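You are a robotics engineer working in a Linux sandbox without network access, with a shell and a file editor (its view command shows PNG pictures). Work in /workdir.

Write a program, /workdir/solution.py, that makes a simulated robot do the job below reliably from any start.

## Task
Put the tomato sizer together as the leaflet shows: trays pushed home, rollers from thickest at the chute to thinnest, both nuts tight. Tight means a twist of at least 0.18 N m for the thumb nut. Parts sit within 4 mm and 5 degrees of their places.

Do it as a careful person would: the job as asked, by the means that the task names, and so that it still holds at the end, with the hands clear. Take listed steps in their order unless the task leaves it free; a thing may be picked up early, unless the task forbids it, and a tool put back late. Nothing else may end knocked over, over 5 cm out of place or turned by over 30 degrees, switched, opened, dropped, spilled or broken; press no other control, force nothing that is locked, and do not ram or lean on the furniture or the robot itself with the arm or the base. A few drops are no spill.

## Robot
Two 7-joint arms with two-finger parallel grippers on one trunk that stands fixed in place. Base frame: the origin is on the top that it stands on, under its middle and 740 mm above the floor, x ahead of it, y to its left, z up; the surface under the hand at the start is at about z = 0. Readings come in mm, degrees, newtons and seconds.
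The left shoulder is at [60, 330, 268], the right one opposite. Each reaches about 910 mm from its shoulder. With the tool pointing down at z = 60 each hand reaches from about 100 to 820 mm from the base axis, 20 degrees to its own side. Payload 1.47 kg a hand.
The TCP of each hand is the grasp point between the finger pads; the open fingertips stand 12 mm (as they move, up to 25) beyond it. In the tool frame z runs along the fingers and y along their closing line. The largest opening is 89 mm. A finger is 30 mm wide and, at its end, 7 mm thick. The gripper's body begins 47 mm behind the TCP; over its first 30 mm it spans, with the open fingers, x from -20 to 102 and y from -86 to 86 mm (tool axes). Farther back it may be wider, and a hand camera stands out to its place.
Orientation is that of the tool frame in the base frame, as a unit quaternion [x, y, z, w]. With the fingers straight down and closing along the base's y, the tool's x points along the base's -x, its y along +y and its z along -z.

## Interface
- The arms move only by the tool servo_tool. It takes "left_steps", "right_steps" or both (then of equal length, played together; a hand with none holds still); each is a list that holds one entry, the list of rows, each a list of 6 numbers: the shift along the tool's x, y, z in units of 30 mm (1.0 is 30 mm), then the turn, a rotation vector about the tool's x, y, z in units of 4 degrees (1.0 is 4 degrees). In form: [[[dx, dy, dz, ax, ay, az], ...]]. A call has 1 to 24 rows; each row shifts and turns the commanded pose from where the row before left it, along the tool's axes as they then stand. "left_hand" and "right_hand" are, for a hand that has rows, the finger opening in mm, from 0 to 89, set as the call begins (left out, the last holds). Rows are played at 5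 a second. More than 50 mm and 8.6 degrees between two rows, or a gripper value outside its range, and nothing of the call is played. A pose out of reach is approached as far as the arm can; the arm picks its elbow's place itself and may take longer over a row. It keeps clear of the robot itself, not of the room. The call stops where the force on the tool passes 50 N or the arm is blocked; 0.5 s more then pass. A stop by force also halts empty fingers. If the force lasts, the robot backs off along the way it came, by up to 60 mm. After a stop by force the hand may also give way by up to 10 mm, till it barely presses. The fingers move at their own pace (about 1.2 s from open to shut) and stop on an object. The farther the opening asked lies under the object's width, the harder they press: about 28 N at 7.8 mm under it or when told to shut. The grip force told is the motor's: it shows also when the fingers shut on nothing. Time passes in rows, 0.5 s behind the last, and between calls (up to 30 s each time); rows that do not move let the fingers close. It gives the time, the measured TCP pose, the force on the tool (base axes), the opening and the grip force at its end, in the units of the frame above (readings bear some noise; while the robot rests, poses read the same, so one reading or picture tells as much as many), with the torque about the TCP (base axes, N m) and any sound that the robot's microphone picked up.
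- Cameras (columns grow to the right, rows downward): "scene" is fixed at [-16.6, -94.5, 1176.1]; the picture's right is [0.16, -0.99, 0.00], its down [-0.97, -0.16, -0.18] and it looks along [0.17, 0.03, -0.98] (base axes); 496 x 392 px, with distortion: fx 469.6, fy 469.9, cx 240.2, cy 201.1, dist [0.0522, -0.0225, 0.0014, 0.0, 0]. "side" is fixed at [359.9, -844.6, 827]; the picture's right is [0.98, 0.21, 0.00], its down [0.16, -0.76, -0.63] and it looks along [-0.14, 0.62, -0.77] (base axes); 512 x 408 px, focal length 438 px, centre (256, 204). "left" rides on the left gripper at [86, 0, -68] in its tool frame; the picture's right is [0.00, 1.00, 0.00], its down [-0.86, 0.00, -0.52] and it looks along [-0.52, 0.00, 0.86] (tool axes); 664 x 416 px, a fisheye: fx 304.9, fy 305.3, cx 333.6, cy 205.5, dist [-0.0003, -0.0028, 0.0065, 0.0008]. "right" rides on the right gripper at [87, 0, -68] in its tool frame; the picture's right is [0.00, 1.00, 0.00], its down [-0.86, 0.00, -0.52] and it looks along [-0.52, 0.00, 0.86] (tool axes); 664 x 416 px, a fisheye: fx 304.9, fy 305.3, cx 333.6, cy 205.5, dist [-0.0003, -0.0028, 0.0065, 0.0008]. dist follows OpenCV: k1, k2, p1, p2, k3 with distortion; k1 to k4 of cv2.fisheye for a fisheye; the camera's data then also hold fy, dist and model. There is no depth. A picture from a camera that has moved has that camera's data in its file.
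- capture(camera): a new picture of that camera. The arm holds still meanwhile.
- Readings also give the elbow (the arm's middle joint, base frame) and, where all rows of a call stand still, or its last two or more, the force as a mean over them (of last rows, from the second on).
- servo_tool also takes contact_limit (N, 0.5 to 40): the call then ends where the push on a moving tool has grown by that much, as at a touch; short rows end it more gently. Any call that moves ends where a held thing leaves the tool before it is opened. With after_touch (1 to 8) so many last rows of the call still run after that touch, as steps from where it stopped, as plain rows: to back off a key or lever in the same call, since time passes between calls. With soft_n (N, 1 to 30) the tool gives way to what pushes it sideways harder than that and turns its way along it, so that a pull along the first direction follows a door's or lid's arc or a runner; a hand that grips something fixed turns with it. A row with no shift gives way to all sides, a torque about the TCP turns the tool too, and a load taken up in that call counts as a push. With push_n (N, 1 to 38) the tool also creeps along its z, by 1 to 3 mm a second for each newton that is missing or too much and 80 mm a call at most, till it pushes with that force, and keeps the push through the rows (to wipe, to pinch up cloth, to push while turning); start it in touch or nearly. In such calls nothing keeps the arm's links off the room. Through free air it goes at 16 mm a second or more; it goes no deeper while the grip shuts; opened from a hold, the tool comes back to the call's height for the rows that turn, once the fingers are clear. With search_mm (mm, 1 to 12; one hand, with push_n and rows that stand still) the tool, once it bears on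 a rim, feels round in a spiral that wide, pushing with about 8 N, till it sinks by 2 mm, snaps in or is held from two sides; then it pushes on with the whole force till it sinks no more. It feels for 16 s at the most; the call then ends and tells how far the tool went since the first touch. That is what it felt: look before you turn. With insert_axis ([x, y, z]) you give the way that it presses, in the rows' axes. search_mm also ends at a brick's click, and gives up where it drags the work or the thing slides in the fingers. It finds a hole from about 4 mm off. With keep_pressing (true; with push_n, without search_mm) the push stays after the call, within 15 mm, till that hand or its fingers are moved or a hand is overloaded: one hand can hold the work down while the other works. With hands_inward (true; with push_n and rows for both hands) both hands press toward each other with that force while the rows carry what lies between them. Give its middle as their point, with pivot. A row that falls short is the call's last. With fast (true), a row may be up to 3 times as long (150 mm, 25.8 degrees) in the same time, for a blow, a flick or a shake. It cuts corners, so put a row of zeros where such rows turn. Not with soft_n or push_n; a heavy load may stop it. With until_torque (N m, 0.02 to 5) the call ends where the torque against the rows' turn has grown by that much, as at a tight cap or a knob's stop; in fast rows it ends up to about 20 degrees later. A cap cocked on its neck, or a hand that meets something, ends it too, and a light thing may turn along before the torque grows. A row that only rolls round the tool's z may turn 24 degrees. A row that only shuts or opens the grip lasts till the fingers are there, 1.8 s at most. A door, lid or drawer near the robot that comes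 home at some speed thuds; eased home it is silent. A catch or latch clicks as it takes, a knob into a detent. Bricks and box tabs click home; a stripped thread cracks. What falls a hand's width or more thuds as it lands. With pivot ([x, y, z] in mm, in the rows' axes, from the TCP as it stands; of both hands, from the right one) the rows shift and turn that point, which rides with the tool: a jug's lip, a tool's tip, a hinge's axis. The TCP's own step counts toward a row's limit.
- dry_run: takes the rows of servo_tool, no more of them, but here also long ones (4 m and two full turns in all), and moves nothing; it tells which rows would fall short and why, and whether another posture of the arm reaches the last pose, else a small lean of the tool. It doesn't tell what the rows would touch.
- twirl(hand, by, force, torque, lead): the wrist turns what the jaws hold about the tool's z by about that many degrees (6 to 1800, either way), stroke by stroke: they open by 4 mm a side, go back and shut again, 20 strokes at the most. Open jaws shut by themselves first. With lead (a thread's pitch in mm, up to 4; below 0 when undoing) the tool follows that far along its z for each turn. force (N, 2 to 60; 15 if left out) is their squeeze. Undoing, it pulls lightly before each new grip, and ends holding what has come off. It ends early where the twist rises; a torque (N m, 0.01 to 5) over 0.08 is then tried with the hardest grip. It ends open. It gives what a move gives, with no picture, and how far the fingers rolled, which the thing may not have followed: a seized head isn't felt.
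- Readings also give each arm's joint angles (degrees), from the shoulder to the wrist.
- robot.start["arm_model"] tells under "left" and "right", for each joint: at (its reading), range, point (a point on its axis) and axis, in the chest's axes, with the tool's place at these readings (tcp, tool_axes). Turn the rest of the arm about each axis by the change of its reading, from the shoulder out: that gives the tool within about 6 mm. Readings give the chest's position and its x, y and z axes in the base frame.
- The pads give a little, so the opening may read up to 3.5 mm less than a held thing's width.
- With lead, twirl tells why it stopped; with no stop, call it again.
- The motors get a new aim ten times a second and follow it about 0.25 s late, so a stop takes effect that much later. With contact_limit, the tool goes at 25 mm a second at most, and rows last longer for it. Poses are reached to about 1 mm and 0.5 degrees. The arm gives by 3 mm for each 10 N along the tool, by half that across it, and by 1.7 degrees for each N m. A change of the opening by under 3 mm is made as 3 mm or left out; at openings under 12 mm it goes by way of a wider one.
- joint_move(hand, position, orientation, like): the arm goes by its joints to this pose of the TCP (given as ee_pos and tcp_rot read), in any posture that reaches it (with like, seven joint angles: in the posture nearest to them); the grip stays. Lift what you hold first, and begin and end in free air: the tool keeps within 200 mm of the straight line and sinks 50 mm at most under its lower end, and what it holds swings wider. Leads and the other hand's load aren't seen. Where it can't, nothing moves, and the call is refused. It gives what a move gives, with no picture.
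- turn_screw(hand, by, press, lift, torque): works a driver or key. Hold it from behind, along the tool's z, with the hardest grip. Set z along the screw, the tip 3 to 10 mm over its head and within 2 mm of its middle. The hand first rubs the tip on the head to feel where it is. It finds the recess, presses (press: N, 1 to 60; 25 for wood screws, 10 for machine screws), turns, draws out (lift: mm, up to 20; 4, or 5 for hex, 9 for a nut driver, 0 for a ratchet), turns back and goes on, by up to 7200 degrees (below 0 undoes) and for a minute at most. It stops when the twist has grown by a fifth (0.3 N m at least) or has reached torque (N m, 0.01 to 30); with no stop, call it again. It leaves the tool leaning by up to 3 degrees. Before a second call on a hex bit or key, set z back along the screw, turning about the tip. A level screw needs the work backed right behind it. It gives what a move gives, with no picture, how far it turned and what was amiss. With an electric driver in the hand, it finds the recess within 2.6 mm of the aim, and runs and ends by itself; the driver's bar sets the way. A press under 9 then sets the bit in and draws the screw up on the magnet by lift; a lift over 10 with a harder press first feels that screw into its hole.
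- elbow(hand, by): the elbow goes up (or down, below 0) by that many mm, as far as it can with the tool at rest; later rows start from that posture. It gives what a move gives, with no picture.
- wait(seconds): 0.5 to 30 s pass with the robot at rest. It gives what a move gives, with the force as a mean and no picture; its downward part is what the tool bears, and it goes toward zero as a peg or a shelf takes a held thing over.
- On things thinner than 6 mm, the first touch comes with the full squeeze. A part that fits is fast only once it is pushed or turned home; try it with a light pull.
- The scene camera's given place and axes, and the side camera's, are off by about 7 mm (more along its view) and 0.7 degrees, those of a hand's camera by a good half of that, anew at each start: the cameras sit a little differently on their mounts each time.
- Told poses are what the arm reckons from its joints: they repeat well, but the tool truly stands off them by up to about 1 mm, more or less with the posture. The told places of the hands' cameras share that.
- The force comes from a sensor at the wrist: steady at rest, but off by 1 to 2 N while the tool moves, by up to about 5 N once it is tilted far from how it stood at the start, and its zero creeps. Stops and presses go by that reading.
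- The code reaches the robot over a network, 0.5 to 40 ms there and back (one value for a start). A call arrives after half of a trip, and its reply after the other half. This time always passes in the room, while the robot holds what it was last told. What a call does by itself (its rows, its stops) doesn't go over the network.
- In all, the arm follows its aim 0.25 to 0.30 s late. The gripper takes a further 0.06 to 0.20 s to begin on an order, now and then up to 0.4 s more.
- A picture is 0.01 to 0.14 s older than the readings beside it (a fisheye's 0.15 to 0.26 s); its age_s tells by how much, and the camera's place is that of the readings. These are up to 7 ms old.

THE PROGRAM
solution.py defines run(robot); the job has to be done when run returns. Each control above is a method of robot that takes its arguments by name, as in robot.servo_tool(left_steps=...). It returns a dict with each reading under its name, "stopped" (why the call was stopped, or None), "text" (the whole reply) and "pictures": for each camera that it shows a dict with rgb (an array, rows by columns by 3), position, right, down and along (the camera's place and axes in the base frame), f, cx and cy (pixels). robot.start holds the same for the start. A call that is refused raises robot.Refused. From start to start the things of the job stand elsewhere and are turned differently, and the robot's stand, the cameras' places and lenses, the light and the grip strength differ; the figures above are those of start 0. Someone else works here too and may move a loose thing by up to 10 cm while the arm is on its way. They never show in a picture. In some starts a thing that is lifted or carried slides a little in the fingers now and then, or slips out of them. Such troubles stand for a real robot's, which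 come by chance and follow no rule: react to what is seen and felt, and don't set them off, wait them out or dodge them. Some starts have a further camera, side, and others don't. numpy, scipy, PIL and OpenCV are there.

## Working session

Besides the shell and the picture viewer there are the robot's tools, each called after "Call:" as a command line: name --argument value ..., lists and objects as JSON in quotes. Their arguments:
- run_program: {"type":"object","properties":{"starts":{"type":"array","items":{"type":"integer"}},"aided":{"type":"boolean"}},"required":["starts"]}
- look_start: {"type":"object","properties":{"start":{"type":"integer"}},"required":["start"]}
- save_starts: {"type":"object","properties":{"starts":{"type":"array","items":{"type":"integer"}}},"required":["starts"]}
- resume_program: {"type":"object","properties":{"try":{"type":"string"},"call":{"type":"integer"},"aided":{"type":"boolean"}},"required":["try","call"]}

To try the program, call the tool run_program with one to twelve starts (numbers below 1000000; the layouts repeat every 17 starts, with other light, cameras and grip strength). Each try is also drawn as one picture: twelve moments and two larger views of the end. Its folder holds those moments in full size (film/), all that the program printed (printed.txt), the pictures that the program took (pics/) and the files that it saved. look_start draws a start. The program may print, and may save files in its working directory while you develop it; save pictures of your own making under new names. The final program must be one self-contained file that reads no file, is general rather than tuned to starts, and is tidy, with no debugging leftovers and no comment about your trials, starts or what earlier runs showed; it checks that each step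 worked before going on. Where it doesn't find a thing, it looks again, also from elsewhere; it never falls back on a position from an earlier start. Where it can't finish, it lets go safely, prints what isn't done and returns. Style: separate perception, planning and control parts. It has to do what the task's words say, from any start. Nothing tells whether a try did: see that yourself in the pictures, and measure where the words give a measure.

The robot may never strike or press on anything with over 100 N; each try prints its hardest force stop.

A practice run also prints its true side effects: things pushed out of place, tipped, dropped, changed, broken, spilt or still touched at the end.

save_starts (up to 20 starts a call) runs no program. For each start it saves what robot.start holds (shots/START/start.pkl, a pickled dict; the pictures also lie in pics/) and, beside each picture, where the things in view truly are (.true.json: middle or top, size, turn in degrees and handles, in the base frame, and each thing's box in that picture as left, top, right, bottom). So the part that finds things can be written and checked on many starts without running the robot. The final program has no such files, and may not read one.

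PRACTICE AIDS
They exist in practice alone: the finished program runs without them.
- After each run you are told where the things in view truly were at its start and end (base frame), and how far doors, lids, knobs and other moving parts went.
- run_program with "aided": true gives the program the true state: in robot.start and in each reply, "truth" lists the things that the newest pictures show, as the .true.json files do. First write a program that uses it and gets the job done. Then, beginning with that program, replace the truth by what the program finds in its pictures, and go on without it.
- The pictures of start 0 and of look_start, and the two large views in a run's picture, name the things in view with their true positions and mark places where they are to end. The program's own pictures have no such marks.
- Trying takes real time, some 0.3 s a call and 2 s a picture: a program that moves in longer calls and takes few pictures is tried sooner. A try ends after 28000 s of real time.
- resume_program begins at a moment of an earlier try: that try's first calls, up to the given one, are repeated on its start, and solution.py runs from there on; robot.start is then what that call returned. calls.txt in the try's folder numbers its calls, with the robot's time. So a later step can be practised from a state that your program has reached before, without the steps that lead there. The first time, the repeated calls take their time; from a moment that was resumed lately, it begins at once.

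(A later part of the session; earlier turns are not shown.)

```bash
cd /workdir && cat src/d_plan.py src/e_arm.py
```

```text
# =============================================================================
# Planning
# =============================================================================

OPEN, RELEASE = 89.0, 8.0
HOVER = 70.0
SWING_RADIUS = 280.0
STEEPEST = 63.0
SHOULDER_HEIGHT, WRIST, WRIST_OFFSET = 268.0, 247.0, 76.0
FOREARM = box_points(box((-55, 300), (-65, 65), (-65, 0)), 30)


@functools.cache
def hand_points(gap, spacing):
    return np.vstack([box_points(bounds, spacing) for bounds in gripper_boxes(gap)])


def arm_points(arm, tools, gap, spacing=7):
    """Points on the gripper and under the forearm, one set for each of some tool poses."""
    sets = []
    for tool in tools:
        wrist = apply(tool, [0, 0, -WRIST])
        sets.append(np.vstack([apply(tool, hand_points(round(gap), spacing)),
                               apply(shift(*wrist) @ turn(z=bearing(arm.shoulder - wrist[:2])), FOREARM)]))
    return np.array(sets)


def distances(points, solids, enough):
    """The distance from each point to the nearest solid; below zero inside one."""
    flat = points.reshape(-1, 3)
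    result = np.full(len(flat), float(enough))
    for pose, boxes in solids:
        local = apply(inverse(pose), flat)
        near = ((local > boxes.min(axis=(0, 1)) - enough) & (local < boxes.max(axis=(0, 1)) + enough)).all(axis=1)
        if near.any():
            beyond = np.maximum(boxes[:, :1] - local[near], local[near] - boxes[:, 1:])
            each = np.linalg.norm(beyond.clip(0), axis=2) + beyond.max(axis=2).clip(None, 0)
            result[near] = np.minimum(result[near], each.min(axis=0))
    return result.reshape(points.shape[:-1])


def clearances(points, solids, enough=9.0):
    """How near some points come to each of the solids."""
    return np.array([distances(points, [solid], enough).min() for solid in solids] + [enough])


def crowding(rooms):
    """The cost of passing solids at these distances."""
    return np.inf if rooms.min() < 1.0 else ((8.0 - rooms).clip(0) ** 2).sum() / 10


def polar(arm, tool):
    """A tool pose as radius and azimuth from the shoulder, height, wrist angle and lean."""
    offset, (yaw, lean) = tool[:2, 3] - arm.shoulder, yaw_and_lean(tool)
    wrist = wrap(arm.sign * (yaw - bearing(offset)) + 180) - 180
    return np.r_[np.hypot(*offset), bearing(offset), tool[2, 3], wrist, lean]


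def from_polar(arm, values):
    radius, azimuth, height, wrist, *lean = values
    position = apply(turn(z=azimuth), [radius, 0, height]) + [*arm.shoulder, 0]
    return shift(*position) @ turn(z=azimuth + arm.sign * wrist) @ turn(*lean) @ DOWN


def strain(arm, tool):
    """How awkward a tool pose is for an arm; infinite where it is plainly out of reach."""
    _, azimuth, _, wrist, *_ = polar(arm, tool)
    joint = apply(tool, [0, 0, -WRIST])
    offset = joint - [*arm.shoulder, SHOULDER_HEIGHT]
    stretch = np.hypot(offset @ tool[:3, 2], np.linalg.norm(offset @ tool[:3, :2]) - WRIST_OFFSET)
    if not 70 < stretch < 640 or abs(wrist + 180) > 170 or abs(azimuth) > 150 or slant(tool @ DOWN) > STEEPEST:
        return np.inf
    excess = np.array([(185 - stretch) / 40, (stretch - 500) / 70, (abs(wrist + 180) - 100) / 40,
                       (arm.sign * azimuth - 45) / 25, (330 - np.linalg.norm(joint[:2] - arm.shoulder * [1, -1])) / 60])
    return float((excess.clip(0) ** 2).sum())


def in_order(candidates, *further_costs):
    """Candidates (cost, item) from the cheapest on. The further costs are worked out only when needed."""
    heap = [(cost, k, 0, item) for k, (cost, item) in enumerate(candidates) if np.isfinite(cost)]
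    heapq.heapify(heap)
    while heap:
        cost, k, done, item = heapq.heappop(heap)
        if done == len(further_costs):
            yield item
        elif np.isfinite(cost := cost + further_costs[done](item)):
            heapq.heappush(heap, (cost, k, done + 1, item))


@dataclass(eq=False)
class Grasp:
    """A way to take a thing: the tool's pose in the thing's axes, the width held and the opening before."""
    thing: Thing
    hand: np.ndarray
    width: float
    opening: float
    cost: float

    @property
    def tool(self):
        return self.thing.pose @ self.hand

    @property
    def load(self):
        """The thing's points in the tool's axes."""
        return apply(inverse(self.hand), self.thing.kind.points)


def grasps(thing):
    """Grasps from above across a part's width, and across its height where it lies on its side."""
    kind, upright = thing.kind, slant(thing.pose) < 30
    places, depths, leans = {
        "tray": ((-22, -34, -10, 0, 28) if abs(thing.pose[2, 2]) > 0.7 else (-40, 40), (-2,), (0, 10, 20, 32)),
        "roller": ((0,) if thing.laid_out else (0, 22, -22), (-10, -4), (0, 14, 28)),
        "bar": ((0, -50, 50, -90, 90), (-2,), (0, 14)),
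        "nut": ((0,), (-4,) if thing.lowest < 1 else (-4, 0, 3), (0, 15, 28))}[kind.family]
    stances = [(0, depth, lean, (depth - depths[0]) / 3 + (lean / 20) ** 2)
               for depth in depths for lean in {*leans, *np.negative(leans)}]
    if kind is NUT and not upright:
        stances.append((7 if slant(thing.pose) > 135 else 1, -4, -55, 2.0))
    closings = [(1, turn(z=heading)[:3, 1]) for heading in range(0, 360, 20 if kind is NUT else 180)]
    closings += [(2, [0, 0, sign]) for sign in (-1, 1) if kind.family != "roller"]
    for (axis, closing), place in itertools.product(closings, places):
        closing, width = thing.pose[:3, :3] @ closing, kind.size[axis]
        if abs(closing[2]) > 0.5:
            continue
        axes = level_axes(apply(thing.pose, kind.middle + [place, 0, 0]), closing)
        for (ahead, depth, lean, cost), room in itertools.product(stances, (18, 9)):
            height = max(depth, 2.5 + 15 * abs(np.sin(np.radians(lean))) - axes[2, 3])
            tool = axes @ hand_pose([ahead, 0, height], 0, lean) @ shift(z=-tip_reach(width))
            cost += abs(place - places[0]) / 25 + (room < 18) * 0.7 + 20 * closing[2] ** 2
            yield Grasp(thing, inverse(thing.pose) @ tool, width, width + room, cost)


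def quarter_turns(kind, pose):
    """How many quarter turns a part is from the right way up once it has settled."""
    return round(slant(kind.settled(pose)) / 90)


def outcomes(grasp):
    """Poses over the origin in which a held part can be let go, with their costs.

    A part that lies on a wrong side is also tipped, as far as it takes to make it fall on the next one.
    """
    kind, pose = grasp.thing.kind, grasp.thing.kind.settled(grasp.thing.pose)
    poses, turns = [pose], quarter_turns(kind, pose)
    if turns:
        axis, angle = ((pose @ grasp.hand)[:3, 1], 90) if kind is NUT else (pose[:3, 0], 48 if turns == 1 else 60)
        poses += [turn(*sign * angle * axis) @ pose for sign in (-1, 1)]
    for pose in poses:
        pose = kind.laid(turn(z=-yaw_and_lean(pose @ grasp.hand)[0]) @ pose)
        fall = max(0.0, 1.5 - apply(pose @ grasp.hand, hand_points(round(grasp.width + RELEASE), 25))[:, 2].min())
        if fall < 12 and slant(pose @ grasp.hand @ DOWN) < STEEPEST:
            yield 8 * quarter_turns(kind, pose) + fall / 4, shift(z=fall) @ pose


def fit_for_seating(kind, hand):
    """Bars have to be held near the middle, and nuts on the axis that they are turned about."""
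    aside = np.linalg.norm(apply(hand, [0, 0, 17])[:2])
    if kind is NUT:
        return aside < 3 and slant(hand) > 174
    return kind is not BAR or aside < 9 and slant(hand) > 165


def ways_in(seat, skews):
    """The ways into a seat with their costs.

    To get past something in front of its bay, a tray may enter askew and straighten as its nose goes in.
    """
    home, family = seat.home, seat.kind.family
    if family == "tray":
        mouth = np.array([4 - WALL_OUTER, home[1, 3], 0])
        return [(abs(skew) / 2 + (rest - 67) / 8,
                 [about(mouth, turn(z=np.clip(skew, -most, most))) @ shift(-short, 0, height) @ home
                  for short, height, most in ((110, 12, 9), (110, 0, 9), (95, 0, 9), (85, 0, 4), (rest, 0, 0))])
                for skew in skews for rest in (67, 78)]
    if family == "nut":
        return [(0, [shift(z=z) @ home @ turn(z=heading - twist) for z, twist in ((16, 0), (0, 0), (0, 70), (0, 140))])
                for heading in range(0, 360, 30)]
    return [(0, [shift(z=z) @ home @ turn(z=heading) for z in (34 if family == "roller" else 27, 0)]) for heading in (0, 180)]


@dataclass(eq=False)
class Transfer:
    """One arm takes a thing and brings it through the poses of way, to a seat or (None) aside."""
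    arm: object
    grasp: Grasp
    seat: Seat
    way: list

    def tools(self):
        return [pose @ self.grasp.hand for pose in self.way]

    def thing(self):
        """The part where the arm now holds it."""
        return Thing(self.grasp.thing.kind, self.arm.pose @ inverse(self.grasp.hand))


def forward(arm, end):
    """Polar poses from one in the narrow room beside the mast straight forward into the open."""
    tool = from_polar(arm, end)
    if arm.sign * end[1] < 70 or tool[0, 3] > 190:
        return [end]
    way = [polar(arm, shift(x=x) @ tool) for x in np.linspace(0, 210 - tool[0, 3], 4)]
    return [np.r_[values[:3], end[3] + wrap(values[3] - end[3]), values[4:]] for values in way]


def detours(arm, first, last):
    """The corners of ways between two polar poses: round the shoulder, direct, and wide."""
    if np.abs(first - last)[[1, 3]].max() < 20:
        return [[first, last]]
    bend = np.array([0, 25, 0, -25 * arm.sign, 0, 0]) * np.sign(last[1] - first[1])
    swing, wide = ([np.r_[max(end[0], SWING_RADIUS), end[1:]] for end in ends] for ends in ((first, last), (first + bend, last - bend)))
    return [[first, *corners, last] for corners in (swing, [], wide)]


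def courses(arm, first, last):
    """Ways between two polar poses as lists of small steps, the best first."""
    plans, out, back = detours(arm, first, last), forward(arm, first), forward(arm, last)
    if len(plans) > 1 and len(out + back) > 2:
        plans = [out + corners + back[::-1] for corners in detours(arm, out[-1], back[-1])] + plans
    for corners in plans:
        course = [first]
        for a, b in zip(corners, corners[1:]):
            change = b - a
            count = int(max(np.hypot(change[0], change[2]) / 32, abs(change[1]) * max(a[0], b[0]) / 1800,
                            abs(change[1] + arm.sign * change[3]) / 6.5, np.linalg.norm(change[4:]) / 4.5) + 0.99)
            course += [a + change * (k + 1) / count for k in range(count)]
        yield course


class Planner:
    """Chooses arms, grasps and routes that keep clear of what the scene holds."""
    LOW_AIR = np.eye(4), np.array([box((-999, 1999), (-1999, 1999), (-50, 35))])

    def __init__(self, scene):
        self.scene = scene

    def route(self, arm, start, end, grasp=None, roll=None):
        """Up, across and down, with the open hand or with a grasped thing; None if there is no clear way."""
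        first, last = polar(arm, start), polar(arm, end)
        if roll is not None:
            first[3] = roll + wrap(first[3] - roll)
        solids = self.scene.solids(grasp and grasp.thing) + [self.LOW_AIR]
        best = np.inf, None
        for rank, course in enumerate(courses(arm, first, last)):
            for floor in range(max(70, int(min(first[2], last[2]))), 400, 25):
                effort = 2 * rank + (floor - min(first[2], last[2])) / 100
                if effort > best[0]:
                    break
                tools = [from_polar(arm, np.r_[values[:2], max(values[2], floor), values[3:]]) for values in course]
                rooms = distances(arm_points(arm, tools, grasp.width if grasp else OPEN, 25), solids, 20).min(axis=1)
                if grasp:
                    load = np.array([apply(tool, grasp.load[::2]) for tool in tools])
                    rooms = np.minimum(rooms, np.minimum(distances(load, solids, 20),
                                                         distances(load, self.scene.columns, 8) + 12).min(axis=1))
                cost = effort + ((20 - rooms) ** 2).sum() / 20
                if rooms.min() > 3 and cost < best[0]:
                    best = cost, line(start, tools[0], 40) + tools[1:] + line(tools[-1], end, 40)
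                if rooms.min() >= 20:
                    break
        return best[1]

    def viewpoints(self, arms, target, reach, pitches, yaws=range(0, 360, 30)):
        """Arms and tool poses from which the hand's camera sees a point from that far."""
        ahead = apply(HAND_CAMERA, [0, -0.15 * reach, reach])
        views = [(arm, hand_pose(target, yaw, pitch) @ shift(*-ahead), k + abs(wrap(yaw)) / 150)
                 for arm in arms for yaw in yaws for k, pitch in enumerate(pitches)]
        return in_order([(cost + strain(arm, tool) + arm.parked, (arm, tool)) for arm, tool, cost in views],
                        lambda view: crowding(clearances(arm_points(view[0], [view[1]], OPEN, 25), self.scene.solids(), 30) - 20))

    def way_out(self, thing):
        """The shift that frees a part from the bays of the sizer before it is lifted; mostly none."""
        x, y, z = apply(inverse(self.scene.sizer), thing.points).T
        under = (abs(x) < WALL_OUTER + 2) & (abs(y) < BAY_EDGE) & (z < LINTEL) & (x.min() < -WALL_OUTER)
        return shift(*-np.max(x[under] + WALL_OUTER + 5, initial=0) * self.scene.sizer[:3, 0])

    def room_to_pick(self, arm, grasp):
        tools = [shift(z=height) @ grasp.tool for height in (0, 25, 50, HOVER)] + [self.way_out(grasp.thing) @ grasp.tool]
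        points = arm_points(arm, tools, grasp.opening)
        return clearances(points, self.scene.solids(grasp.thing)) if points[..., 2].min() > 0.5 else np.zeros(1)

    def room_to_place(self, plan):
        scene, thing = self.scene, plan.grasp.thing
        solids = scene.fixtures() + [other.solid for other in (scene.loose if plan.seat else scene.things()) if other is not thing]
        rooms = clearances(arm_points(plan.arm, plan.tools(), plan.grasp.width + RELEASE), solids)
        part = np.vstack([apply(pose, thing.kind.points) for pose in plan.way])
        others = [solid for solid in solids if solid[1] is not SIZER_BOXES] + scene.columns
        return np.r_[rooms, clearances(part, others) + 1]

    def buried(self, thing):
        """Whether another loose part lies on a thing."""
        above = np.vstack([thing.points + [0, 0, height] for height in (12, 24)])
        return clearances(above, [other.solid for other in self.scene.loose
                                  if other is not thing and other.middle[2] > thing.middle[2] + 3]).min() < -1

    def locked(self, seat):
        """Whether a fitted part can't leave its seat: a tight nut, and what lies under another fitted part."""
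        fitted = self.scene.fitted
        return seat.kind is NUT or clearances(fitted[seat].points + [0, 0, 8], [
            thing.solid for other, thing in fitted.items() if other is not seat]).min() < 0

    def picking(self, arm, grasp):
        cost = 0.5 * arm.parked + strain(arm, grasp.tool) + 3 * alike(grasp.tool, arm.failed, 10)
        return cost + crowding(self.room_to_pick(arm, grasp)) + 30 * self.buried(grasp.thing) if np.isfinite(cost) else cost

    def placing(self, plan):
        cost = max(strain(plan.arm, tool) for tool in plan.tools())
        return cost + crowding(self.room_to_place(plan)) if np.isfinite(cost) else cost

    def to_seats(self, arms, seats, skews):
        """Transfers that bring a known part straight to one of the seats, by preference to the first."""
        plans, picking = [], functools.cache(self.picking)
        for rank, seat in enumerate(seats):
            choice = [grasp for thing in self.scene.known(seat.kind) if thing.laid_out
                      for grasp in grasps(thing) if fit_for_seating(seat.kind, grasp.hand)]
            for arm, (cost, way) in itertools.product(arms, ways_in(seat, skews)):
                way = [arm.sizer @ pose for pose in way]
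                plans += [(3.0 * rank + cost + grasp.cost, Transfer(arm, grasp, seat, way)) for grasp in choice]
        return in_order(plans, lambda plan: np.inf if strain(plan.arm, plan.grasp.tool) > 4 else picking(plan.arm, plan.grasp),
                        self.placing)

    def approaches(self):
        """The room that the parts still to be fitted need: before the empty bays, and on the sizer."""
        boxes = [box((-200, -60), seat.home[1, 3] + np.array([-38, 38]), (0, 60))
                 for seat in STEPS[0] if seat not in self.scene.fitted]
        return [(self.scene.sizer, np.array(boxes + [box((-70, 70), (-130, 130), (0, 200))]))]

    def free_spots(self, arms, thing):
        """Places on the table where a part is in nobody's way and easy to take again, the best first."""
        kind, sizer = thing.kind, self.scene.sizer
        solids = self.scene.solids(thing) + self.scene.columns + self.approaches()
        spots = [sizer @ shift(*spot) @ turn(z=heading) for spot in level_grid((-280, 161), (-440, 441), 0, 40).reshape(-1, 3)
                 for heading in ((0,) if kind is NUT else (0, 90))]
        rooms = distances(np.array([apply(spot @ kind.sides[0], kind.points[::5]) for spot in spots]), solids, 80).min(axis=1)

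        def easiest(arm, pose):
            return min(strain(arm, hand_pose([*pose[:2, 3], 40], yaw)) for yaw in (0, 120, 240))

        costs = [((80 - room) / 15 + distance(spot, thing.pose) / 200
                  + min(easiest(arm, spot) + easiest(arm, sizer) for arm in arms), spot)
                 for room, spot in zip(rooms, spots) if room > 30]
        return sorted(costs, key=lambda entry: entry[0])

    def aside(self, arms, options, holder=None):
        """Transfers that put a thing down on a free spot with one of the given grasps, nearer to the right way up."""
        kind, picking = options[0].thing.kind, functools.cache(self.picking)
        spots = [(cost, spot @ turn(z=heading)) for cost, spot in self.free_spots(arms, options[0].thing)[:10]
                 for heading in range(0, 360, 45 if kind is NUT else 180)]

        def tipping_on(plan):
            """How hard it will be to tip the part further where it lands."""
            landed = Thing(kind, tidy_pose(kind, kind.settled(plan.way[-1])))
            turns = quarter_turns(kind, landed.pose)
            useful = [grasp for grasp in grasps(landed) if any(quarter_turns(kind, pose) < turns for _, pose in outcomes(grasp))
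                      ] if turns else []
            return min([8.0 * turns] + [self.picking(arm, grasp) for grasp in useful for arm in arms])

        def transfers(arm, grasp, pose):
            return [(cost, Transfer(arm, grasp, None, [shift(z=z) @ spot @ pose for z in (90 if holder else 40, 0)])) for cost, spot in spots]

        holds = in_order([(grasp.cost + cost, (arm, grasp, pose)) for grasp in options for cost, pose in outcomes(grasp)
                          for arm in ([holder] if holder else arms)], lambda hold: 0.0 if holder else picking(*hold[:2]))
        for hold in holds:
            yield from itertools.islice(in_order(transfers(*hold), self.placing, tipping_on), 8 if holder else 3)

    def in_bay(self, tray, seat):
        """Whether a tray stands with its nose in its bay, so that it can be pushed home."""
        offset = six_of(inverse(self.scene.sizer @ seat.home) @ tray.pose)
        return offset[0] > -100 and abs(offset[1]) < 8 and np.abs(offset[3:]).max() < 9

    def pushes(self, arms, tray, seat):
        """Arms, openings and tool poses that push a tray home by its end wall: astride its tab, or shut beside it."""
        plans = []
        for arm, (aside, gap), heading, lean in itertools.product(arms, ((0, 26), (23, 0), (-23, 0)), (0, 180), (12, 0, -12, -22)):
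            home = arm.sizer @ seat.home
            ahead = (home - tray.pose)[:3, 3] @ home[:3, 0]
            start, near, end = (pose @ shift(-TRAY_HALF - out, aside, 14) @ turn(y=-tilt) @ shift(x=-15) @ hand_pose([0, 0, tip_reach(gap)], heading)
                                for pose, out, tilt in ((tray.pose, 8, lean), (home, min(15, ahead + 5), 12), (home, 0, 12)))
            tools = [shift(z=45) @ start, start, near, end]
            plans.append(((12 - lean) / 24 + (gap == 0) + 2 * arm.parked + max(strain(arm, tool) for tool in tools), (arm, gap, tools)))

        def room(plan):
            arm, gap, (above, start, near, end) = plan
            return crowding(clearances(arm_points(arm, [above, start, *line(start, near, 20), end], gap), self.scene.solids(tray)) + 1)

        return in_order(plans, room)


# =============================================================================
# Control
# =============================================================================

ROW_UNITS = np.array([30.0, 30.0, 30.0, 4.0, 4.0, 4.0])
MOST_ROWS = 24


class Setback(Exception):
    """A step didn't go as planned; the job goes on from what is then seen."""


class Stuck(Exception):
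    """The job can't be finished."""


class Arm:
    """One arm with its readings, its commanded pose, its camera and its own fix on the sizer."""

    def __init__(self, robot, side):
        self.robot, self.side = robot, side
        self.sign = 1 if side == "right" else -1
        self.shoulder = np.array(robot.start["arm_model"][side]["point"][0][:2])
        self.mount, self.sizer, self.parked, self.rolled = None, None, False, 0.0
        self.missed, self.doubted, self.failed, self.dropped, self.bumps = [], [], [], False, 0
        self.read(robot.start)
        self.aim = self.pose

    def read(self, reply):
        self.reply = reply
        self.pose = shift(*reply[f"{self.side}_ee_pos"])
        self.pose[:3, :3] = Rotation.from_quat(reply[f"{self.side}_tcp_rot"]).as_matrix()
        self.force = np.array(reply[f"{self.side}_contact_force"])
        self.gap = reply[f"{self.side}_finger_gap"]
        self.roll = -180 - reply[f"{self.side}_joint angles"][6]

    def steps(self, poses):
        rows = [(six_of(inverse(a) @ b) / ROW_UNITS).tolist() for a, b in zip([self.aim] + poses, poses)]
        return {f"{self.side}_steps": [rows]}

    def reaches(self, *legs):
        """Whether the arm can follow these lists of poses, one after the other."""
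        share = (MOST_ROWS - sum(min(len(leg), 4) for leg in legs)) // max(1, sum(len(leg) > 4 for leg in legs)) + 4
        poses = [leg[k] for leg in legs
                 for k in np.unique(np.linspace(len(leg) - 1, 0, share, endpoint=False).round().astype(int)
                                    if len(leg) > share else np.arange(len(leg)))]
        if any(self.shuns(leg[-1]) for leg in legs):
            return False
        try:
            short = re.search(r"fall short: row (\d+)", self.robot.dry_run(**self.steps(poses))["text"])
        except self.robot.Refused:
            return False
        if short:
            self.doubted.append(poses[int(short[1]) - 1])
        return not short

    def shuns(self, pose):
        """Whether a pose is close to one that the arm didn't reach, or that a dry run put in doubt."""
        return alike(pose, self.missed, 30) + alike(pose, self.doubted, 6) > 0

    def play(self, poses, grip=None, **options):
        """Moves through the poses. Returns why the move was stopped, or None; a lost part is a setback."""
        self.parked, self.doubted = False, []
        if grip is not None:
            options[f"{self.side}_hand"] = float(grip)
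        for first in range(0, len(poses), MOST_ROWS):
            part = poses[first:first + MOST_ROWS]
            self.read(self.robot.servo_tool(**self.steps(part), **options))
            lag = six_of(inverse(self.pose) @ part[-1])
            slack = np.array([0.6, 0.6, 0.6, 0.33, 0.33, 0.33])
            self.aim = self.pose @ step(np.clip(lag, -slack, slack))
            if self.reply["stopped"] or "push_n" in options:
                self.aim = self.pose
                if "left the tool" in (self.reply["stopped"] or ""):
                    self.dropped = True
                    raise Setback(f"the part slipped out of the {self.side} hand")
                return self.reply["stopped"]
            if np.abs(lag).max() > 8:
                self.missed.append(poses[-1])
                return "it fell short"
        return None

    def follow(self, poses, grip=None):
        """Moves through free air. Where that fails, the arm keeps away from the goal in future."""
        stopped = self.play(poses, grip)
        if stopped:
            if "short" not in stopped:
                self.missed.append(poses[-1])
                self.bumps += 1
            raise (Stuck if self.bumps > 2 else Setback)(f"the {self.side} arm didn't get through: {stopped}")

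    def move(self, target, length=40.0, **options):
        return self.play(line(self.aim, target, length), **options)

    def rise(self, height, **options):
        return self.move(shift(z=height) @ self.aim, 20, **options)

    def grip(self, opening):
        self.play([self.aim], opening)

    def touch_down(self, target, beyond=4.0, force=3.0):
        """Lowers the tool till it bears. Returns how far above the target that was."""
        self.move(shift(z=-beyond) @ target, 2, contact_limit=force)
        return self.pose[2, 3] - target[2, 3]

    def feel(self, force):
        """Presses down and feels round for the place where the held part sinks in."""
        down = self.aim[:3, :3].T @ [0, 0, -1]
        return self.play([self.aim] * 3, push_n=force, search_mm=4, insert_axis=down.tolist())

    def twirl(self, **options):
        self.read(self.robot.twirl(hand=self.side, **options))
        self.aim, self.rolled = self.pose, float(re.search(r"fingers rolled: (\S+)", self.reply["text"])[1])
        return self.reply["stopped"]

    def look(self):
        self.read(self.robot.wait(seconds=0.5))
        picture = self.robot.capture(camera=self.side)["pictures"][self.side]
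        if self.mount is None:
            self.mount = mount_by_fingers([View(picture, self.pose, self.gap, HAND_CAMERA)])
        return View(picture, self.pose, self.gap, self.mount)
```

```bash
cd /workdir && sed -n 1,300p src/f_job.py
```

```text
class Job:
    """Finds the things, then fits one part after the other and checks each."""
    SURVEY = ((-170, -280), (90, -280), (90, 300), (-130, 300))
    SWEEP = ((-200, 0), (-60, -440), (170, -440), (0, -220), (0, 220), (200, 380), (-250, 180),
             (-250, -180), (-60, 430), (110, 0), (-250, -420), (-250, 400))
    ROUND_ABOUT = ((0, 30, -30), (-120, -90, -150), (120, 90, 150))
    NUT_TORQUE = 0.3
    MOST_MOVES, MOST_SETBACKS = 60, 9

    def __init__(self, robot):
        self.robot = robot
        self.arms = [Arm(robot, side) for side in ("right", "left")]
        self.scene = Scene([arm.shoulder for arm in self.arms])
        self.planner = Planner(self.scene)
        self.held, self.jammed = None, set()

    @property
    def fitters(self):
        """The arms that have their own fix on the sizer."""
        return [arm for arm in self.arms if arm.sizer is not None]

    def waiting(self, seats=SEATS):
        return [seat for seat in seats if seat not in self.scene.fitted]

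    def due(self):
        """The empty seats of the first step that isn't finished."""
        return next(filter(None, map(self.waiting, STEPS)), [])

    # ---- moving about

    def way_to(self, arm, target, grasp=None):
        return self.planner.route(arm, arm.aim, target, grasp, arm.roll)

    def park(self, arm):
        if not arm.parked:
            spot = from_polar(arm, [330, -75 * arm.sign, 320, -180, 0, 0])
            above = shift(z=max(0.0, 320 - arm.aim[2, 3])) @ arm.aim
            arm.follow(self.way_to(arm, spot) or line(arm.aim, above, 40) + line(above, spot, 40), OPEN)
            arm.parked = True

    def ready(self, arm, target, *legs):
        """The route to target, if the arm can follow it and then the further legs; else None."""
        for other in self.arms:
            if other is not arm:
                self.park(other)
        route = self.way_to(arm, target)
        return route if route and arm.reaches(route, *legs) else None

    def view(self, arms, target, reach, pitches=(-25, -10, 10), **options):
        """A picture of a point by one of the hands; None if none of them gets there."""
        for arm, tool in itertools.islice(self.planner.viewpoints(arms, target, reach, pitches, **options), 8):
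            route = self.ready(arm, tool)
            if route:
                arm.follow(route, OPEN)
                return arm.look()
        return None

    def views_round(self, arms, target, reach, sides, pitches=(0, -12, 10, -25)):
        views = [self.view(arms, target, reach, pitches, yaws=yaws) for yaws in sides]
        return [view for view in views if view]

    # ---- finding things

    def fixed_views(self):
        for arm in self.arms:
            self.park(arm)
        return [View(self.robot.capture(camera=name)["pictures"][name])
                for name in self.robot.start["pictures"] if name not in ("left", "right")]

    def sizer_views(self):
        """Pictures that may show the sizer: those of the fixed cameras, then more and more from the hands."""
        yield from self.fixed_views()
        for arm, azimuth in itertools.product(self.arms, (20, -20, 55)):
            tool = from_polar(arm, [300, arm.sign * azimuth, 320, -30 if azimuth > 0 else -330, 0, 0])
            route = self.ready(arm, tool)
            if route:
                arm.follow(route, OPEN)
                yield arm.look()

    def locate_sizer(self):
        for view in self.sizer_views():
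            score, pose = find_sizer(view)
            if score > 0.5:
                self.scene.sizer = pose
                return
        raise Stuck("the sizer is nowhere to be seen")

    def locate_leaflet(self):
        for yaws in ((0,), (-25, 25), (-45, 45)):
            view = self.view(self.arms, apply(self.scene.sizer, [190, 0, 130]), 330, (20, 5), yaws=yaws)
            self.scene.leaflet = view and find_leaflet(view, self.scene.sizer)
            if self.scene.leaflet is not None:
                return

    def calibrate(self, arm):
        """Takes the arm's own fix on the sizer, and with it the mount of its camera."""
        views = self.views_round([arm], apply(self.scene.sizer, [0, 0, WALL_TOP]), 220,
                                 ((0, 30, -30), (-90, -60, -120), (90, 60, 120)), (-25, -10, 10))
        if not views:
            return
        mount = mount_by_fingers(views)
        views = [View(view.picture, view.tool, view.gap, mount) for view in views]
        _, rough = max(map(find_sizer, views), key=lambda found: found[0])
        for notches in (0, 1, -1):
            mount, sizer, support = calibrate(views, rough @ shift(y=notches * (NOTCHES[0] - NOTCHES[1])))
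            dbg('calibrate', arm.side, len(views), six_of(sizer), round(support, 2))  # DEV
            if support > 0.72:
                arm.mount, arm.sizer, self.scene.sizer = mount, sizer, sizer
                return

    def inspect(self, target, reach):
        view = self.view(self.fitters, target, reach) or self.view(self.arms, target, reach)
        if view:
            self.scene.notice(view)

    def examine(self, kind, target):
        """Looks at a place from three sides for a part that may lie any way."""
        views = self.views_round(self.fitters, target + [0, 0, 25], 190 + 0.5 * kind.size[0], self.ROUND_ABOUT)
        note('examine', kind=kind.name, target=target, scene=self.scene, views=len(views), mounts={a.side: a.mount for a in self.arms})  # DEV
        thing = len(views) > 1 and locate(views, kind, target, self.scene.cover(kind.colour))
        if thing and self.scene.within(thing.middle):
            self.scene.add(thing)
        for view in views:
            self.scene.notice(view)

    def survey(self):
        self.locate_sizer()
        self.locate_leaflet()
        for arm in sorted(self.arms, key=lambda arm: arm.parked):
            self.calibrate(arm)
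        if not self.fitters:
            raise Setback("no hand gets a clear view of the sizer")
        for x, y in self.SURVEY:
            self.inspect(apply(self.scene.sizer, [x, y, 0]), 400)
        dbg('known', len(self.scene.loose), self.scene.leaflet is not None, self.scene.rack_filled)  # DEV

    def follow_leads(self, kind, visited, most):
        """Looks closely at the likeliest places where a missing part's colour was seen."""
        scene = self.scene
        for _ in range(most):
            lead = next((lead for lead in scene.leads(kind)
                         if all(np.linalg.norm(lead - other) > 70 for other in visited)), None)
            if lead is None or not scene.missing(kind):
                return
            dbg('lead', kind.name, lead)  # DEV
            visited.append(lead)
            if kind.colour not in scene.upset:
                self.inspect(lead, 300)
            if scene.missing(kind):
                self.examine(kind, lead)

    def search(self, kind):
        """Looks about for the missing parts of a kind: by the hints, with the fixed cameras, then all over the table."""
        scene, visited = self.scene, []
        self.follow_leads(kind, visited, 2)
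        for place in (None, *self.SWEEP):
            if not scene.missing(kind):
                return
            scene.hints.clear()
            if place is None:
                for view in self.fixed_views():
                    scene.notice(view)
                if kind.colour in scene.upset:
                    scene.hint(kind, scene.sizer[:3, 3])
            else:
                self.inspect(apply(scene.sizer, [*place, 0]), 380)
            self.follow_leads(kind, visited, 3 if place is None else 1)

    def seen_in_seat(self, views, arm, seat):
        """Whether the views show a part in its seat. All but the trays are either home or far from it."""
        scene, home = self.scene, Thing(seat.kind, arm.sizer @ seat.home)
        thing = refit(views, home, 4, scene.cover(seat.kind.colour, scene.fitted.get(seat)), (3, 3, 2, 1, 1, 2))
        error = np.linalg.norm(thing.ends - home.ends, axis=1).max()
        dbg('  confirm' if len(views) == 1 else '  review', seat.name, six_of(inverse(home.pose) @ thing.pose), round(error, 1), round(thing.support, 2), round(thing.shown, 2))  # DEV
        return thing.support > 0.45 and error < (4 if seat.kind.family == "tray" and len(views) > 1 else 8)

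    def review(self):
        """Looks at the sizer from three sides and sets right which seats count as filled."""
        scene, due = self.scene, self.due()
        arm = min(self.fitters, key=lambda arm: np.linalg.norm(arm.shoulder - scene.sizer[:2, 3]))
        views = self.views_round([arm], apply(arm.sizer, [-20, 0, 50]), 280, ((0, 20, -20), (-60, -80, -40), (60, 80, 40)))
        note('review', side=arm.side, mount=arm.mount, sizer=arm.sizer, scene=scene, views=len(views))  # DEV
        for seat in reversed(SEATS) if len(views) > 1 else ():
            if seat in scene.fitted:
                if not self.planner.locked(seat) and not self.seen_in_seat(views, arm, seat):
                    print(f"The {seat.name} is out of its place.")
                    self.lose(seat.kind, scene.fitted.pop(seat).middle)
            elif seat in due and seat.kind.family in ("roller", "bar") and scene.missing(seat.kind):
                if self.seen_in_seat(views, arm, seat):
                    scene.fitted[seat] = Thing(seat.kind, arm.sizer @ seat.home)

    def lose(self, kind, point):
        """Notes that a part lies near a point in a way that isn't known."""
        self.scene.upset.add(kind.colour)
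        self.scene.hint(kind, point)

    # ---- taking and carrying

    def choose(self, plans):
        """Goes to look at the thing of the first plan that its arm can carry out, and gives that plan."""
        failures = collections.Counter()
        for plan in itertools.islice(plans, 300):
            arm, grasp, tools = plan.arm, plan.grasp, plan.tools()
            above = shift(z=HOVER) @ grasp.tool
            if failures[arm, grasp] > 2 or any(map(arm.shuns, [grasp.tool, above] + tools)):
                continue
            carry = self.planner.route(arm, above, tools[0], grasp)
            route = carry and self.ready(arm, above, [grasp.tool, above], carry, tools[1:])
            dbg('  try', arm.side, plan.seat.name if plan.seat else 'aside ' + grasp.thing.kind.name, polar(arm, grasp.tool).round(), polar(arm, tools[0]).round(), grasp.opening, bool(carry), bool(route))  # DEV
            if route:
                arm.follow(route, OPEN)
                return plan
            failures[arm, grasp] += 1
            if failures.total() > 80:
                break
        return None

    def aim_at(self, plan):
        """Looks once more from just above the thing and moves the grasp to where it is."""
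        arm, grasp, scene = plan.arm, plan.grasp, self.scene
        view, old = arm.look(), grasp.thing
        thing = refit([view], old, 7, scene.cover(old.kind.colour, old))
        dbg('  refit', old.kind.name, six_of(inverse(old.pose) @ thing.pose), round(thing.support, 2), round(thing.shown, 2))  # DEV
        if thing.support < 0.6 and (old.laid_out or scene.gone(view, old)):
            raise Setback(f"the {old.kind.name} isn't where it was")
        if thing.support >= 0.6:
            old.pose = thing.pose
        old.quality = np.inf
        scene.notice(view)
        if self.planner.room_to_pick(arm, grasp).min() < 0.3:
            raise Setback(f"there is no room to take the {thing.kind.name}")

    def pick(self, plan):
        arm, grasp, thing = plan.arm, plan.grasp, plan.grasp.thing
        try:
            self.aim_at(plan)
            arm.follow(line(arm.aim, shift(z=HOVER - 12) @ grasp.tool, 3), grasp.opening)
            if arm.move(grasp.tool, 3.5, contact_limit=6):
                if thing.laid_out or arm.pose[2, 3] - grasp.tool[2, 3] > 5:
                    raise Setback(f"the fingers don't get down to the {thing.kind.name}")
                arm.rise(1.0)
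                grasp.hand = inverse(thing.pose) @ arm.aim
            arm.grip(0)
            if abs(arm.gap - grasp.width) > 3:
                raise Setback(f"the fingers didn't close on the {thing.kind.name}")
            if plan.seat and thing.kind.family != "roller":
                self.check_hold(plan, lifted=False)
        except Setback:
            self.lose(thing.kind, thing.middle)
            arm.failed.append(grasp.tool)
            raise
        finally:
            self.scene.forget(thing)
        self.held, arm.dropped = plan, False
        self.lift(plan, thing)

    def lift(self, plan, thing):
        """Raises the held part from where it lies. One that is caught on something is left there."""
        arm, low = plan.arm, plan.arm.aim
        free = self.planner.way_out(thing) @ low
        if arm.play(path([low, free, shift(z=20) @ free], 5), contact_limit=12):
            arm.move(low, 4, contact_limit=12)
            self.lose(thing.kind, thing.middle)
            arm.failed.append(low)
            self.release(plan)
            raise Setback(f"the {thing.kind.name} is caught on something")
        arm.follow(line(arm.aim, shift(z=HOVER) @ free, 15))

    def check_hold(self, plan, lifted=True):
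        """Measures how the part now sits between the fingers."""
        arm, grasp = plan.arm, plan.grasp
        kind, view = grasp.thing.kind, arm.look()
        guess = arm.pose @ inverse(grasp.hand)
        if not lifted:
            guess[2, 3] = grasp.thing.pose[2, 3]
        thing = find_in_hand(view, Thing(kind, guess), Cover(self.scene.fixtures()[:2], []), lifted)
        dbg('  hold', six_of(shift(z=-17) @ inverse(arm.pose) @ thing.pose @ grasp.hand @ shift(z=17)), round(thing.support, 2), round(thing.marked, 2))  # DEV
        note('hold', kind=kind.name, side=arm.side, mount=arm.mount, hand=grasp.hand, fitted=thing.pose)  # DEV
        if abs(arm.gap - grasp.width) > 3 or thing.merit < 0.5 or kind is BAR and thing.marked < 0.35:
            raise Setback(f"the {kind.name} isn't seen as expected between the fingers")
        grasp.hand = inverse(thing.pose) @ arm.pose

    def carry(self, plan):
        route = self.way_to(plan.arm, plan.tools()[0], plan.grasp)
        if not route:
            raise Setback(f"there is no clear way for the {plan.grasp.thing.kind.name}")
        inject(self, plan, route)  # DEV
        plan.arm.follow(route)

    def release(self, plan):
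        """Lets go and draws the fingers up along their pads."""
        arm, self.held = plan.arm, None
        arm.grip(plan.grasp.width + RELEASE)
        clear = shift(*35 * level_axes([0, 0, 0], arm.aim[:3, 1])[:3, 2]) @ arm.aim
        arm.follow(line(arm.aim, clear, 12) + line(clear, shift(z=HOVER - 35) @ clear, 18))

    def put_down(self, plan):
        """Carries the held part to a free spot and leaves it there."""
```

```bash
cd /workdir && sed -n 300,555p src/f_job.py; cat dev/hook.py; cat dev/s.sh; cat dev/ed.py
```

```text
        """Carries the held part to a free spot and leaves it there."""
        self.carry(plan)
        thing = Thing(plan.grasp.thing.kind, plan.way[-1])
        height = plan.arm.touch_down(plan.tools()[-1], beyond=4.0 * (thing.lowest < 0.1))
        self.release(plan)
        if thing.kind.colour in self.scene.upset or height > 4:
            self.lose(thing.kind, thing.middle)
        else:
            self.scene.add(thing)

    def put_away_held(self):
        """Puts the part in the hand on a free spot."""
        arm, grasp = self.held.arm, self.held.grasp
        self.lift(self.held, self.held.thing())
        grasp.thing.pose = self.held.thing().pose
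        for plan in itertools.islice(self.planner.aside(self.fitters, [grasp], holder=arm), 16):
            route = self.way_to(arm, plan.tools()[0], grasp)
            if route and arm.reaches(route, plan.tools()[1:]):
                return self.put_down(plan)
        raise Stuck(f"there is no free spot for the {grasp.thing.kind.name}")

    # ---- fitting

    def insert_tray(self, plan):
        """Sets a tray on the plate and slides it part of the way into its bay."""
        arm, (_, low, *inward) = plan.arm, plan.tools()
        height = arm.touch_down(low)
        dbg('  tray height', round(height, 1))  # DEV
        if abs(height) > 3.9:
            raise Setback("the tray didn't come down on the plate")
        for aside, lift in ((0, 0), (1.2, 0), (-1.2, 0), (0, 1.2), (0, -1.2)):
            way = [shift(*arm.sizer[:3, :3] @ [0, aside, height + lift]) @ tool for tool in (low, *inward)]
            arm.move(way[0], 4)
            if not arm.play(path(way, 3), contact_limit=9):
                return
            dbg('  tray blocked', six_of(inverse(inward[-1]) @ arm.pose), arm.force)  # DEV
            passed = [tool for tool in way[1:] if (arm.pose - tool)[:3, 3] @ arm.sizer[:3, 0] > 0]
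            if arm.play(path([arm.aim, *passed[::-1], way[0]], 3), contact_limit=20):
                break
        raise Setback("the tray doesn't go into its bay")

    def push_home(self, tray, seat):
        """Pushes a tray that stands in its bay till it meets the back wall. Gives the arm that did it."""
        hitches = 0
        for arm, gap, (above, start, near, home) in itertools.islice(self.planner.pushes(self.fitters, tray, seat), 24):
            route = self.ready(arm, above, [start, near, home])
            dbg('  push try', arm.side, gap, polar(arm, start).round(), bool(route))  # DEV
            if not route:
                continue
            arm.follow(route, gap)
            if arm.move(start, 3, contact_limit=6):
                arm.missed.append(start)
                arm.move(above, 10)
                hitches += 1
                if hitches < 3:
                    continue
                raise Setback(f"the fingers don't get down in front of the {seat.name}")
            inward = arm.sizer[:3, 0]
            arm.move(near, 4, contact_limit=15)
            for force in (12, 25):
                arm.move(shift(*5 * inward) @ home, 2, contact_limit=force)
                short = (home - arm.pose)[:3, 3] @ inward
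                dbg('  push', round(short, 1), arm.force, arm.reply['stopped'])  # DEV
                if short < 1.5:
                    break
            back = shift(*-min(15, np.linalg.norm((arm.aim - start)[:3, 3])) * inward) @ arm.aim
            arm.follow(line(arm.aim, back, 8) + line(back, shift(z=HOVER) @ back, 20))
            if short < 2.5:
                return arm
            break
        self.jammed.add(seat)
        raise Setback(f"the {seat.name} can't be pushed home")

    def lay_in(self, plan):
        """Lowers a roller into its notches or a bar over its stud and pins."""
        arm, home = plan.arm, plan.tools()[-1]
        height = arm.touch_down(home, force=4)
        dbg('  lay', round(height, 1), arm.force)  # DEV
        if height > 2.5:
            arm.feel(8)
            dbg('  feel', six_of(shift(*-home[:3, 3]) @ arm.pose)[:3], arm.reply['stopped'])  # DEV
        if arm.pose[2, 3] - home[2, 3] > 2.5:
            raise Setback(f"the {plan.seat.name} doesn't go down")

    def start_thread(self, plan):
        """Turns a nut onto its stud till a light pull shows that it has caught."""
        arm, home = plan.arm, plan.tools()[1]
        height = arm.touch_down(home)
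        dbg('  nut touch', round(height, 1), arm.force, (arm.pose - home)[:2, 3])  # DEV
        for _ in range(2):
            arm.play([arm.aim @ turn(z=20 * k) for k in range(8)], push_n=5)
            bearing_at = arm.pose[2, 3]  # DEV
            caught = arm.move(shift(z=6) @ arm.aim, 1, contact_limit=4)
            dbg('  nut start', round(bearing_at - home[2, 3], 1), round(arm.pose[2, 3] - home[2, 3], 1), arm.force, caught)  # DEV
            if caught:
                arm.play([arm.aim] * 2, push_n=3)
                return
            arm.play([arm.aim @ turn(z=-20 * k) for k in range(8)])
            arm.touch_down(home)
            arm.feel(8)
            dbg('  feel', six_of(shift(*-home[:3, 3]) @ arm.pose)[:3], arm.reply['stopped'])  # DEV
        raise Setback(f"the {plan.seat.name} doesn't catch its thread")

    def screw_on(self, plan):
        """Runs a nut down till it is tight on the bar. One that jams in its first turns is taken off again."""
        arm, rolled = plan.arm, 0.0
        home = plan.tools()[1]  # DEV
        self.start_thread(plan)
        for _ in range(8):
            stopped = arm.twirl(by=1440, lead=1.0, torque=self.NUT_TORQUE)
            rolled += arm.rolled
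            dbg('  twirl', (arm.pose - home)[:3, 3], rolled, stopped)  # DEV
            if "torque asked" in (stopped or ""):
                if rolled > 4 * 360:
                    return
                break
        for _ in range(4):
            if arm.twirl(by=-1440, lead=-1.0, torque=3 * self.NUT_TORQUE) and abs(arm.gap - plan.grasp.width) < 3:
                break
        raise Setback(f"the {plan.seat.name} didn't turn tight")

    def fit_part(self, plan):
        arm, seat, kind = plan.arm, plan.seat, plan.seat.kind
        self.carry(plan)
        self.check_hold(plan)
        if not fit_for_seating(kind, plan.grasp.hand) or self.planner.room_to_place(plan).min() < -1:
            raise Setback(f"the {kind.name} has slid in the fingers")
        arm.follow(line(arm.aim, plan.tools()[0], 5))
        {"tray": self.insert_tray, "nut": self.screw_on}.get(kind.family, self.lay_in)(plan)
        self.finish(seat, plan.thing(), plan)

    def finish(self, seat, thing, plan=None):
        """Lets go of a part that is in its seat or (a tray) on its way in, and makes sure that it ends up home."""
        try:
            if plan:
                self.release(plan)
            arm = self.push_home(thing, seat) if seat.kind.family == "tray" else plan.arm
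            arm.grip(OPEN)
            if not self.seen_in_seat([arm.look()], arm, seat):
                raise Setback(f"the {seat.name} isn't seen in its place")
        except Setback:
            self.lose(thing.kind, thing.middle)
            raise
        self.scene.fitted[seat] = Thing(seat.kind, arm.sizer @ seat.home)

    # ---- the whole job

    def transfers(self, seats):
        """What to do next, in groups by preference: fit a part, clear the way for it, or lay it better."""
        planner, arms, loose = self.planner, self.fitters, self.scene.loose

        def aside(things):
            return (planner.aside(arms, list(grasps(thing))) for thing in things)

        in_the_way = [thing for thing in loose if clearances(thing.points, planner.approaches()).min() < 0]
        yield from aside(thing for thing in loose if not thing.laid_out and thing.lowest > 1)
        yield planner.to_seats(arms, seats, skews=(0, 3, -3))
        yield from aside(thing for thing in in_the_way if thing.lowest < 5)
        if seats[0].kind.family == "tray":
            yield planner.to_seats(arms, seats, skews=(6, -6, 9, -9))
        yield from aside(thing for thing in in_the_way if thing.lowest >= 5)
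        yield from aside(thing for thing in loose if any(thing.kind is seat.kind for seat in seats))

    def advance(self):
        """Makes the next move of the first step that isn't finished."""
        seats = self.due()
        for seat in seats:
            if self.scene.missing(seat.kind):
                self.search(seat.kind)
        seats = seats if seats[0].kind.family == "tray" else seats[:1]
        for seat in seats:
            for thing in self.scene.known(seat.kind):
                if thing.kind.family == "tray" and self.planner.in_bay(thing, seat) and seat not in self.jammed:
                    self.scene.forget(thing)
                    return self.finish(seat, thing)
        wanted = [thing for seat in seats for thing in self.scene.known(seat.kind)]
        if not wanted:
            raise Stuck(f"the {seats[0].kind.name} is nowhere to be seen")
        plan = next(filter(None, map(self.choose, self.transfers(seats))), None)
        if not plan:
            for thing in wanted:
                self.scene.forget(thing)
                self.lose(thing.kind, thing.middle)
            raise Setback(f"no hand can take the {wanted[0].kind.name}")
        dbg('PLAN', plan.seat.name if plan.seat else 'aside', plan.arm.side, plan.arm.reply['time'])  # DEV
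        self.pick(plan)
        self.jammed = {seat for seat in self.jammed if seat.kind is not plan.grasp.thing.kind}
        if plan.seat:
            self.fit_part(plan)
        else:
            self.put_down(plan)

    def recover(self):
        """Frees the hands after a setback and sees what has become of the part."""
        plan = self.held
        if plan and abs(plan.arm.gap - plan.grasp.width) < 3 and not plan.arm.dropped:
            self.put_away_held()
        elif plan:
            self.held = None
            self.lose(plan.grasp.thing.kind, plan.thing().middle)
            dbg('  LOST at', apply(inverse(self.scene.sizer), plan.arm.pose[:3, 3]), 'from', apply(inverse(self.scene.sizer), plan.grasp.thing.pose[:3, 3]))  # DEV
        for arm in self.arms:
            if not arm.parked:
                if arm.gap > 5:
                    arm.grip(min(OPEN, arm.gap + RELEASE))
                arm.rise(max(0.0, 170 - arm.pose[2, 3]))
                arm.grip(OPEN)
        if plan and plan.arm.dropped: where(self, plan.grasp.thing.kind)  # DEV
        if self.fitters and self.scene.hints and distance(self.scene.hints[0][1], self.scene.sizer) < 170:
            self.review()

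    def assemble(self):
        surveyed, troubled, setbacks = False, False, collections.Counter()
        for _ in range(self.MOST_MOVES):
            try:
                if troubled:
                    self.recover()
                    troubled = False
                if not surveyed:
                    self.survey()
                    surveyed = True
                if self.waiting():
                    self.advance()
                if not self.waiting():
                    self.review()
                    if not self.waiting():
                        return
            except (Setback, self.robot.Refused) as setback:
                setbacks[len(self.scene.fitted)] += 1
                if max(setbacks.values()) > self.MOST_SETBACKS:
                    raise
                print(f"Trying again: {setback}.")
                troubled = True
        raise Stuck("it takes too many tries")

    def withdraw(self):
        """Sets down what is still held, straight below, and parks both arms."""
        if self.held:
            arm = self.held.arm
            arm.touch_down(shift(z=-arm.pose[2, 3]) @ arm.pose)
            self.release(self.held)
        for arm in self.arms:
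            self.park(arm)

    def run(self):
        for task in (self.assemble, self.withdraw):
            try:
                task()
            except (Stuck, Setback, self.robot.Refused) as trouble:
                print(f"Giving up: {trouble}.")
        missing = ", ".join(seat.name for seat in self.waiting())
        print(f"Not done: {missing}." if missing else "The sizer is put together.")


def run(robot):
    Job(robot).run()


# ---- development logging (not part of the final file)
import pickle as _pickle, time as _time, traceback as _tb, sys as _sys
np.set_printoptions(precision=1, suppress=True, linewidth=220)
_run = run
_print = print


def dbg(*a):
    with open("dbg.txt", "a") as f:
        _print(*[str(x).replace("the force on the tool changed by as much as was asked; the commanded pose now lies on the row's line, as far along as the tool got", "touch") for x in a], f"#{len(_LOG._log)}", file=f)


def print(*a):
    dbg(*a)
    _print(*[str(x)[:150] for x in a])


def note(tag, **kw):
    if "scene" in kw:
        s = kw["scene"]
        kw["scene"] = dict(sizer=s.sizer, leaflet=s.leaflet, rack=s.rack, loose=[(t.kind.name, t.pose.copy()) for t in s.loose], fitted=[(k.name, t.pose) for k, t in s.fitted.items()])
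    _LOG._log.append(("note", tag, kw))


class _Log:
    def __init__(self, robot):
        self._robot, self.start, self.Refused, self._log = robot, robot.start, robot.Refused, []
        self._log.append(("start", {}, self._small(robot.start)))

    def _small(self, reply):
        reply = dict(reply)
        if reply.get("pictures"):
            reply["pictures"] = {k: {**p, "rgb": cv2.imencode(".png", p["rgb"])[1]} for k, p in reply["pictures"].items()}
        return reply

    def __getattr__(self, name):
        def call(**kw):
            try:
                reply = getattr(self._robot, name)(**kw)
            except self.Refused as e:
                self._log.append((name, kw, {"refused": str(e)}))
                print("   REFUSED", name, e)
                raise
            self._log.append((name, kw, self._small(reply)))
            return reply
        return call


def run(robot):
    log = _Log(robot)
    globals()["_LOG"] = log
    try:
        _run(log)
    except Exception:
        _tb.print_exc(file=_sys.stdout)
    finally:
        _pickle.dump(log._log, open("log.pkl", "wb"))


def where(job, kind):
    job.fixed_views()
    seen = {}
    for n, kw, r in _LOG._log[-4:]:
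        for t in (r.get("truth") or []) if n == "capture" else []:
            if t["name"].split()[-1] == kind.family and (kind.family != "roller" or t["name"] == kind.name):
                seen[tuple(np.round(t["centre"], -1))] = t
    dbg("  TRUTH", kind.name, [(np.round(apply(inverse(job.scene.sizer), t["centre"])).astype(int).tolist(), round(t["tilt"])) for t in seen.values()])


_INJECT = {}
_rng = None


def inject(job, plan, route):
    """Practice only: lets the part fall somewhere on its way."""
    global _rng
    if _rng is None:
        _rng = np.random.default_rng(int(abs(job.robot.start["left_ee_pos"][0]) * 10) + _INJECT.get("seed", 0))
    family = plan.grasp.thing.kind.family
    left = _INJECT.get("count", {})
    if plan.seat and left.get(family, 0) > 0 and _rng.random() < _INJECT.get("p", 1):
        left[family] -= 1
        k = max(1, int(len(route) * _rng.uniform(*_INJECT["span"])))
        plan.arm.follow(route[:k])
        plan.arm.follow(line(plan.arm.aim, plan.arm.aim @ turn(*_rng.normal(0, 6, 3).clip(-10, 10)), 20))
        plan.arm.grip(OPEN)
        plan.arm.dropped = True
        raise Setback("dropped on purpose")
#!/bin/bash
# short log of a run
grep -v '  try\|hold\|refit\|push\|confirm\|  review\|tray height\|  lay\|twirl\|nut touch\|nut start\|^calibrate\|^known' /workdir/runs/$1/dbg.txt | cut -c1-${2:-170}
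def sub(f,a,b,n=1):
    s=open(f).read();assert a in s,(f,a);open(f,'w').write(s.replace(a,b) if n==0 else s.replace(a,b,n))
def between(f,a,b,new):
    s=open(f).read();i=s.index(a);j=s.index(b,i) if b else len(s);open(f,'w').write(s[:i]+new+s[j:])
A0,B,C,P,A,J=['/workdir/src/'+n+'.py' for n in ('a_base','b_models','c_see','d_plan','e_arm','f_job')]
```

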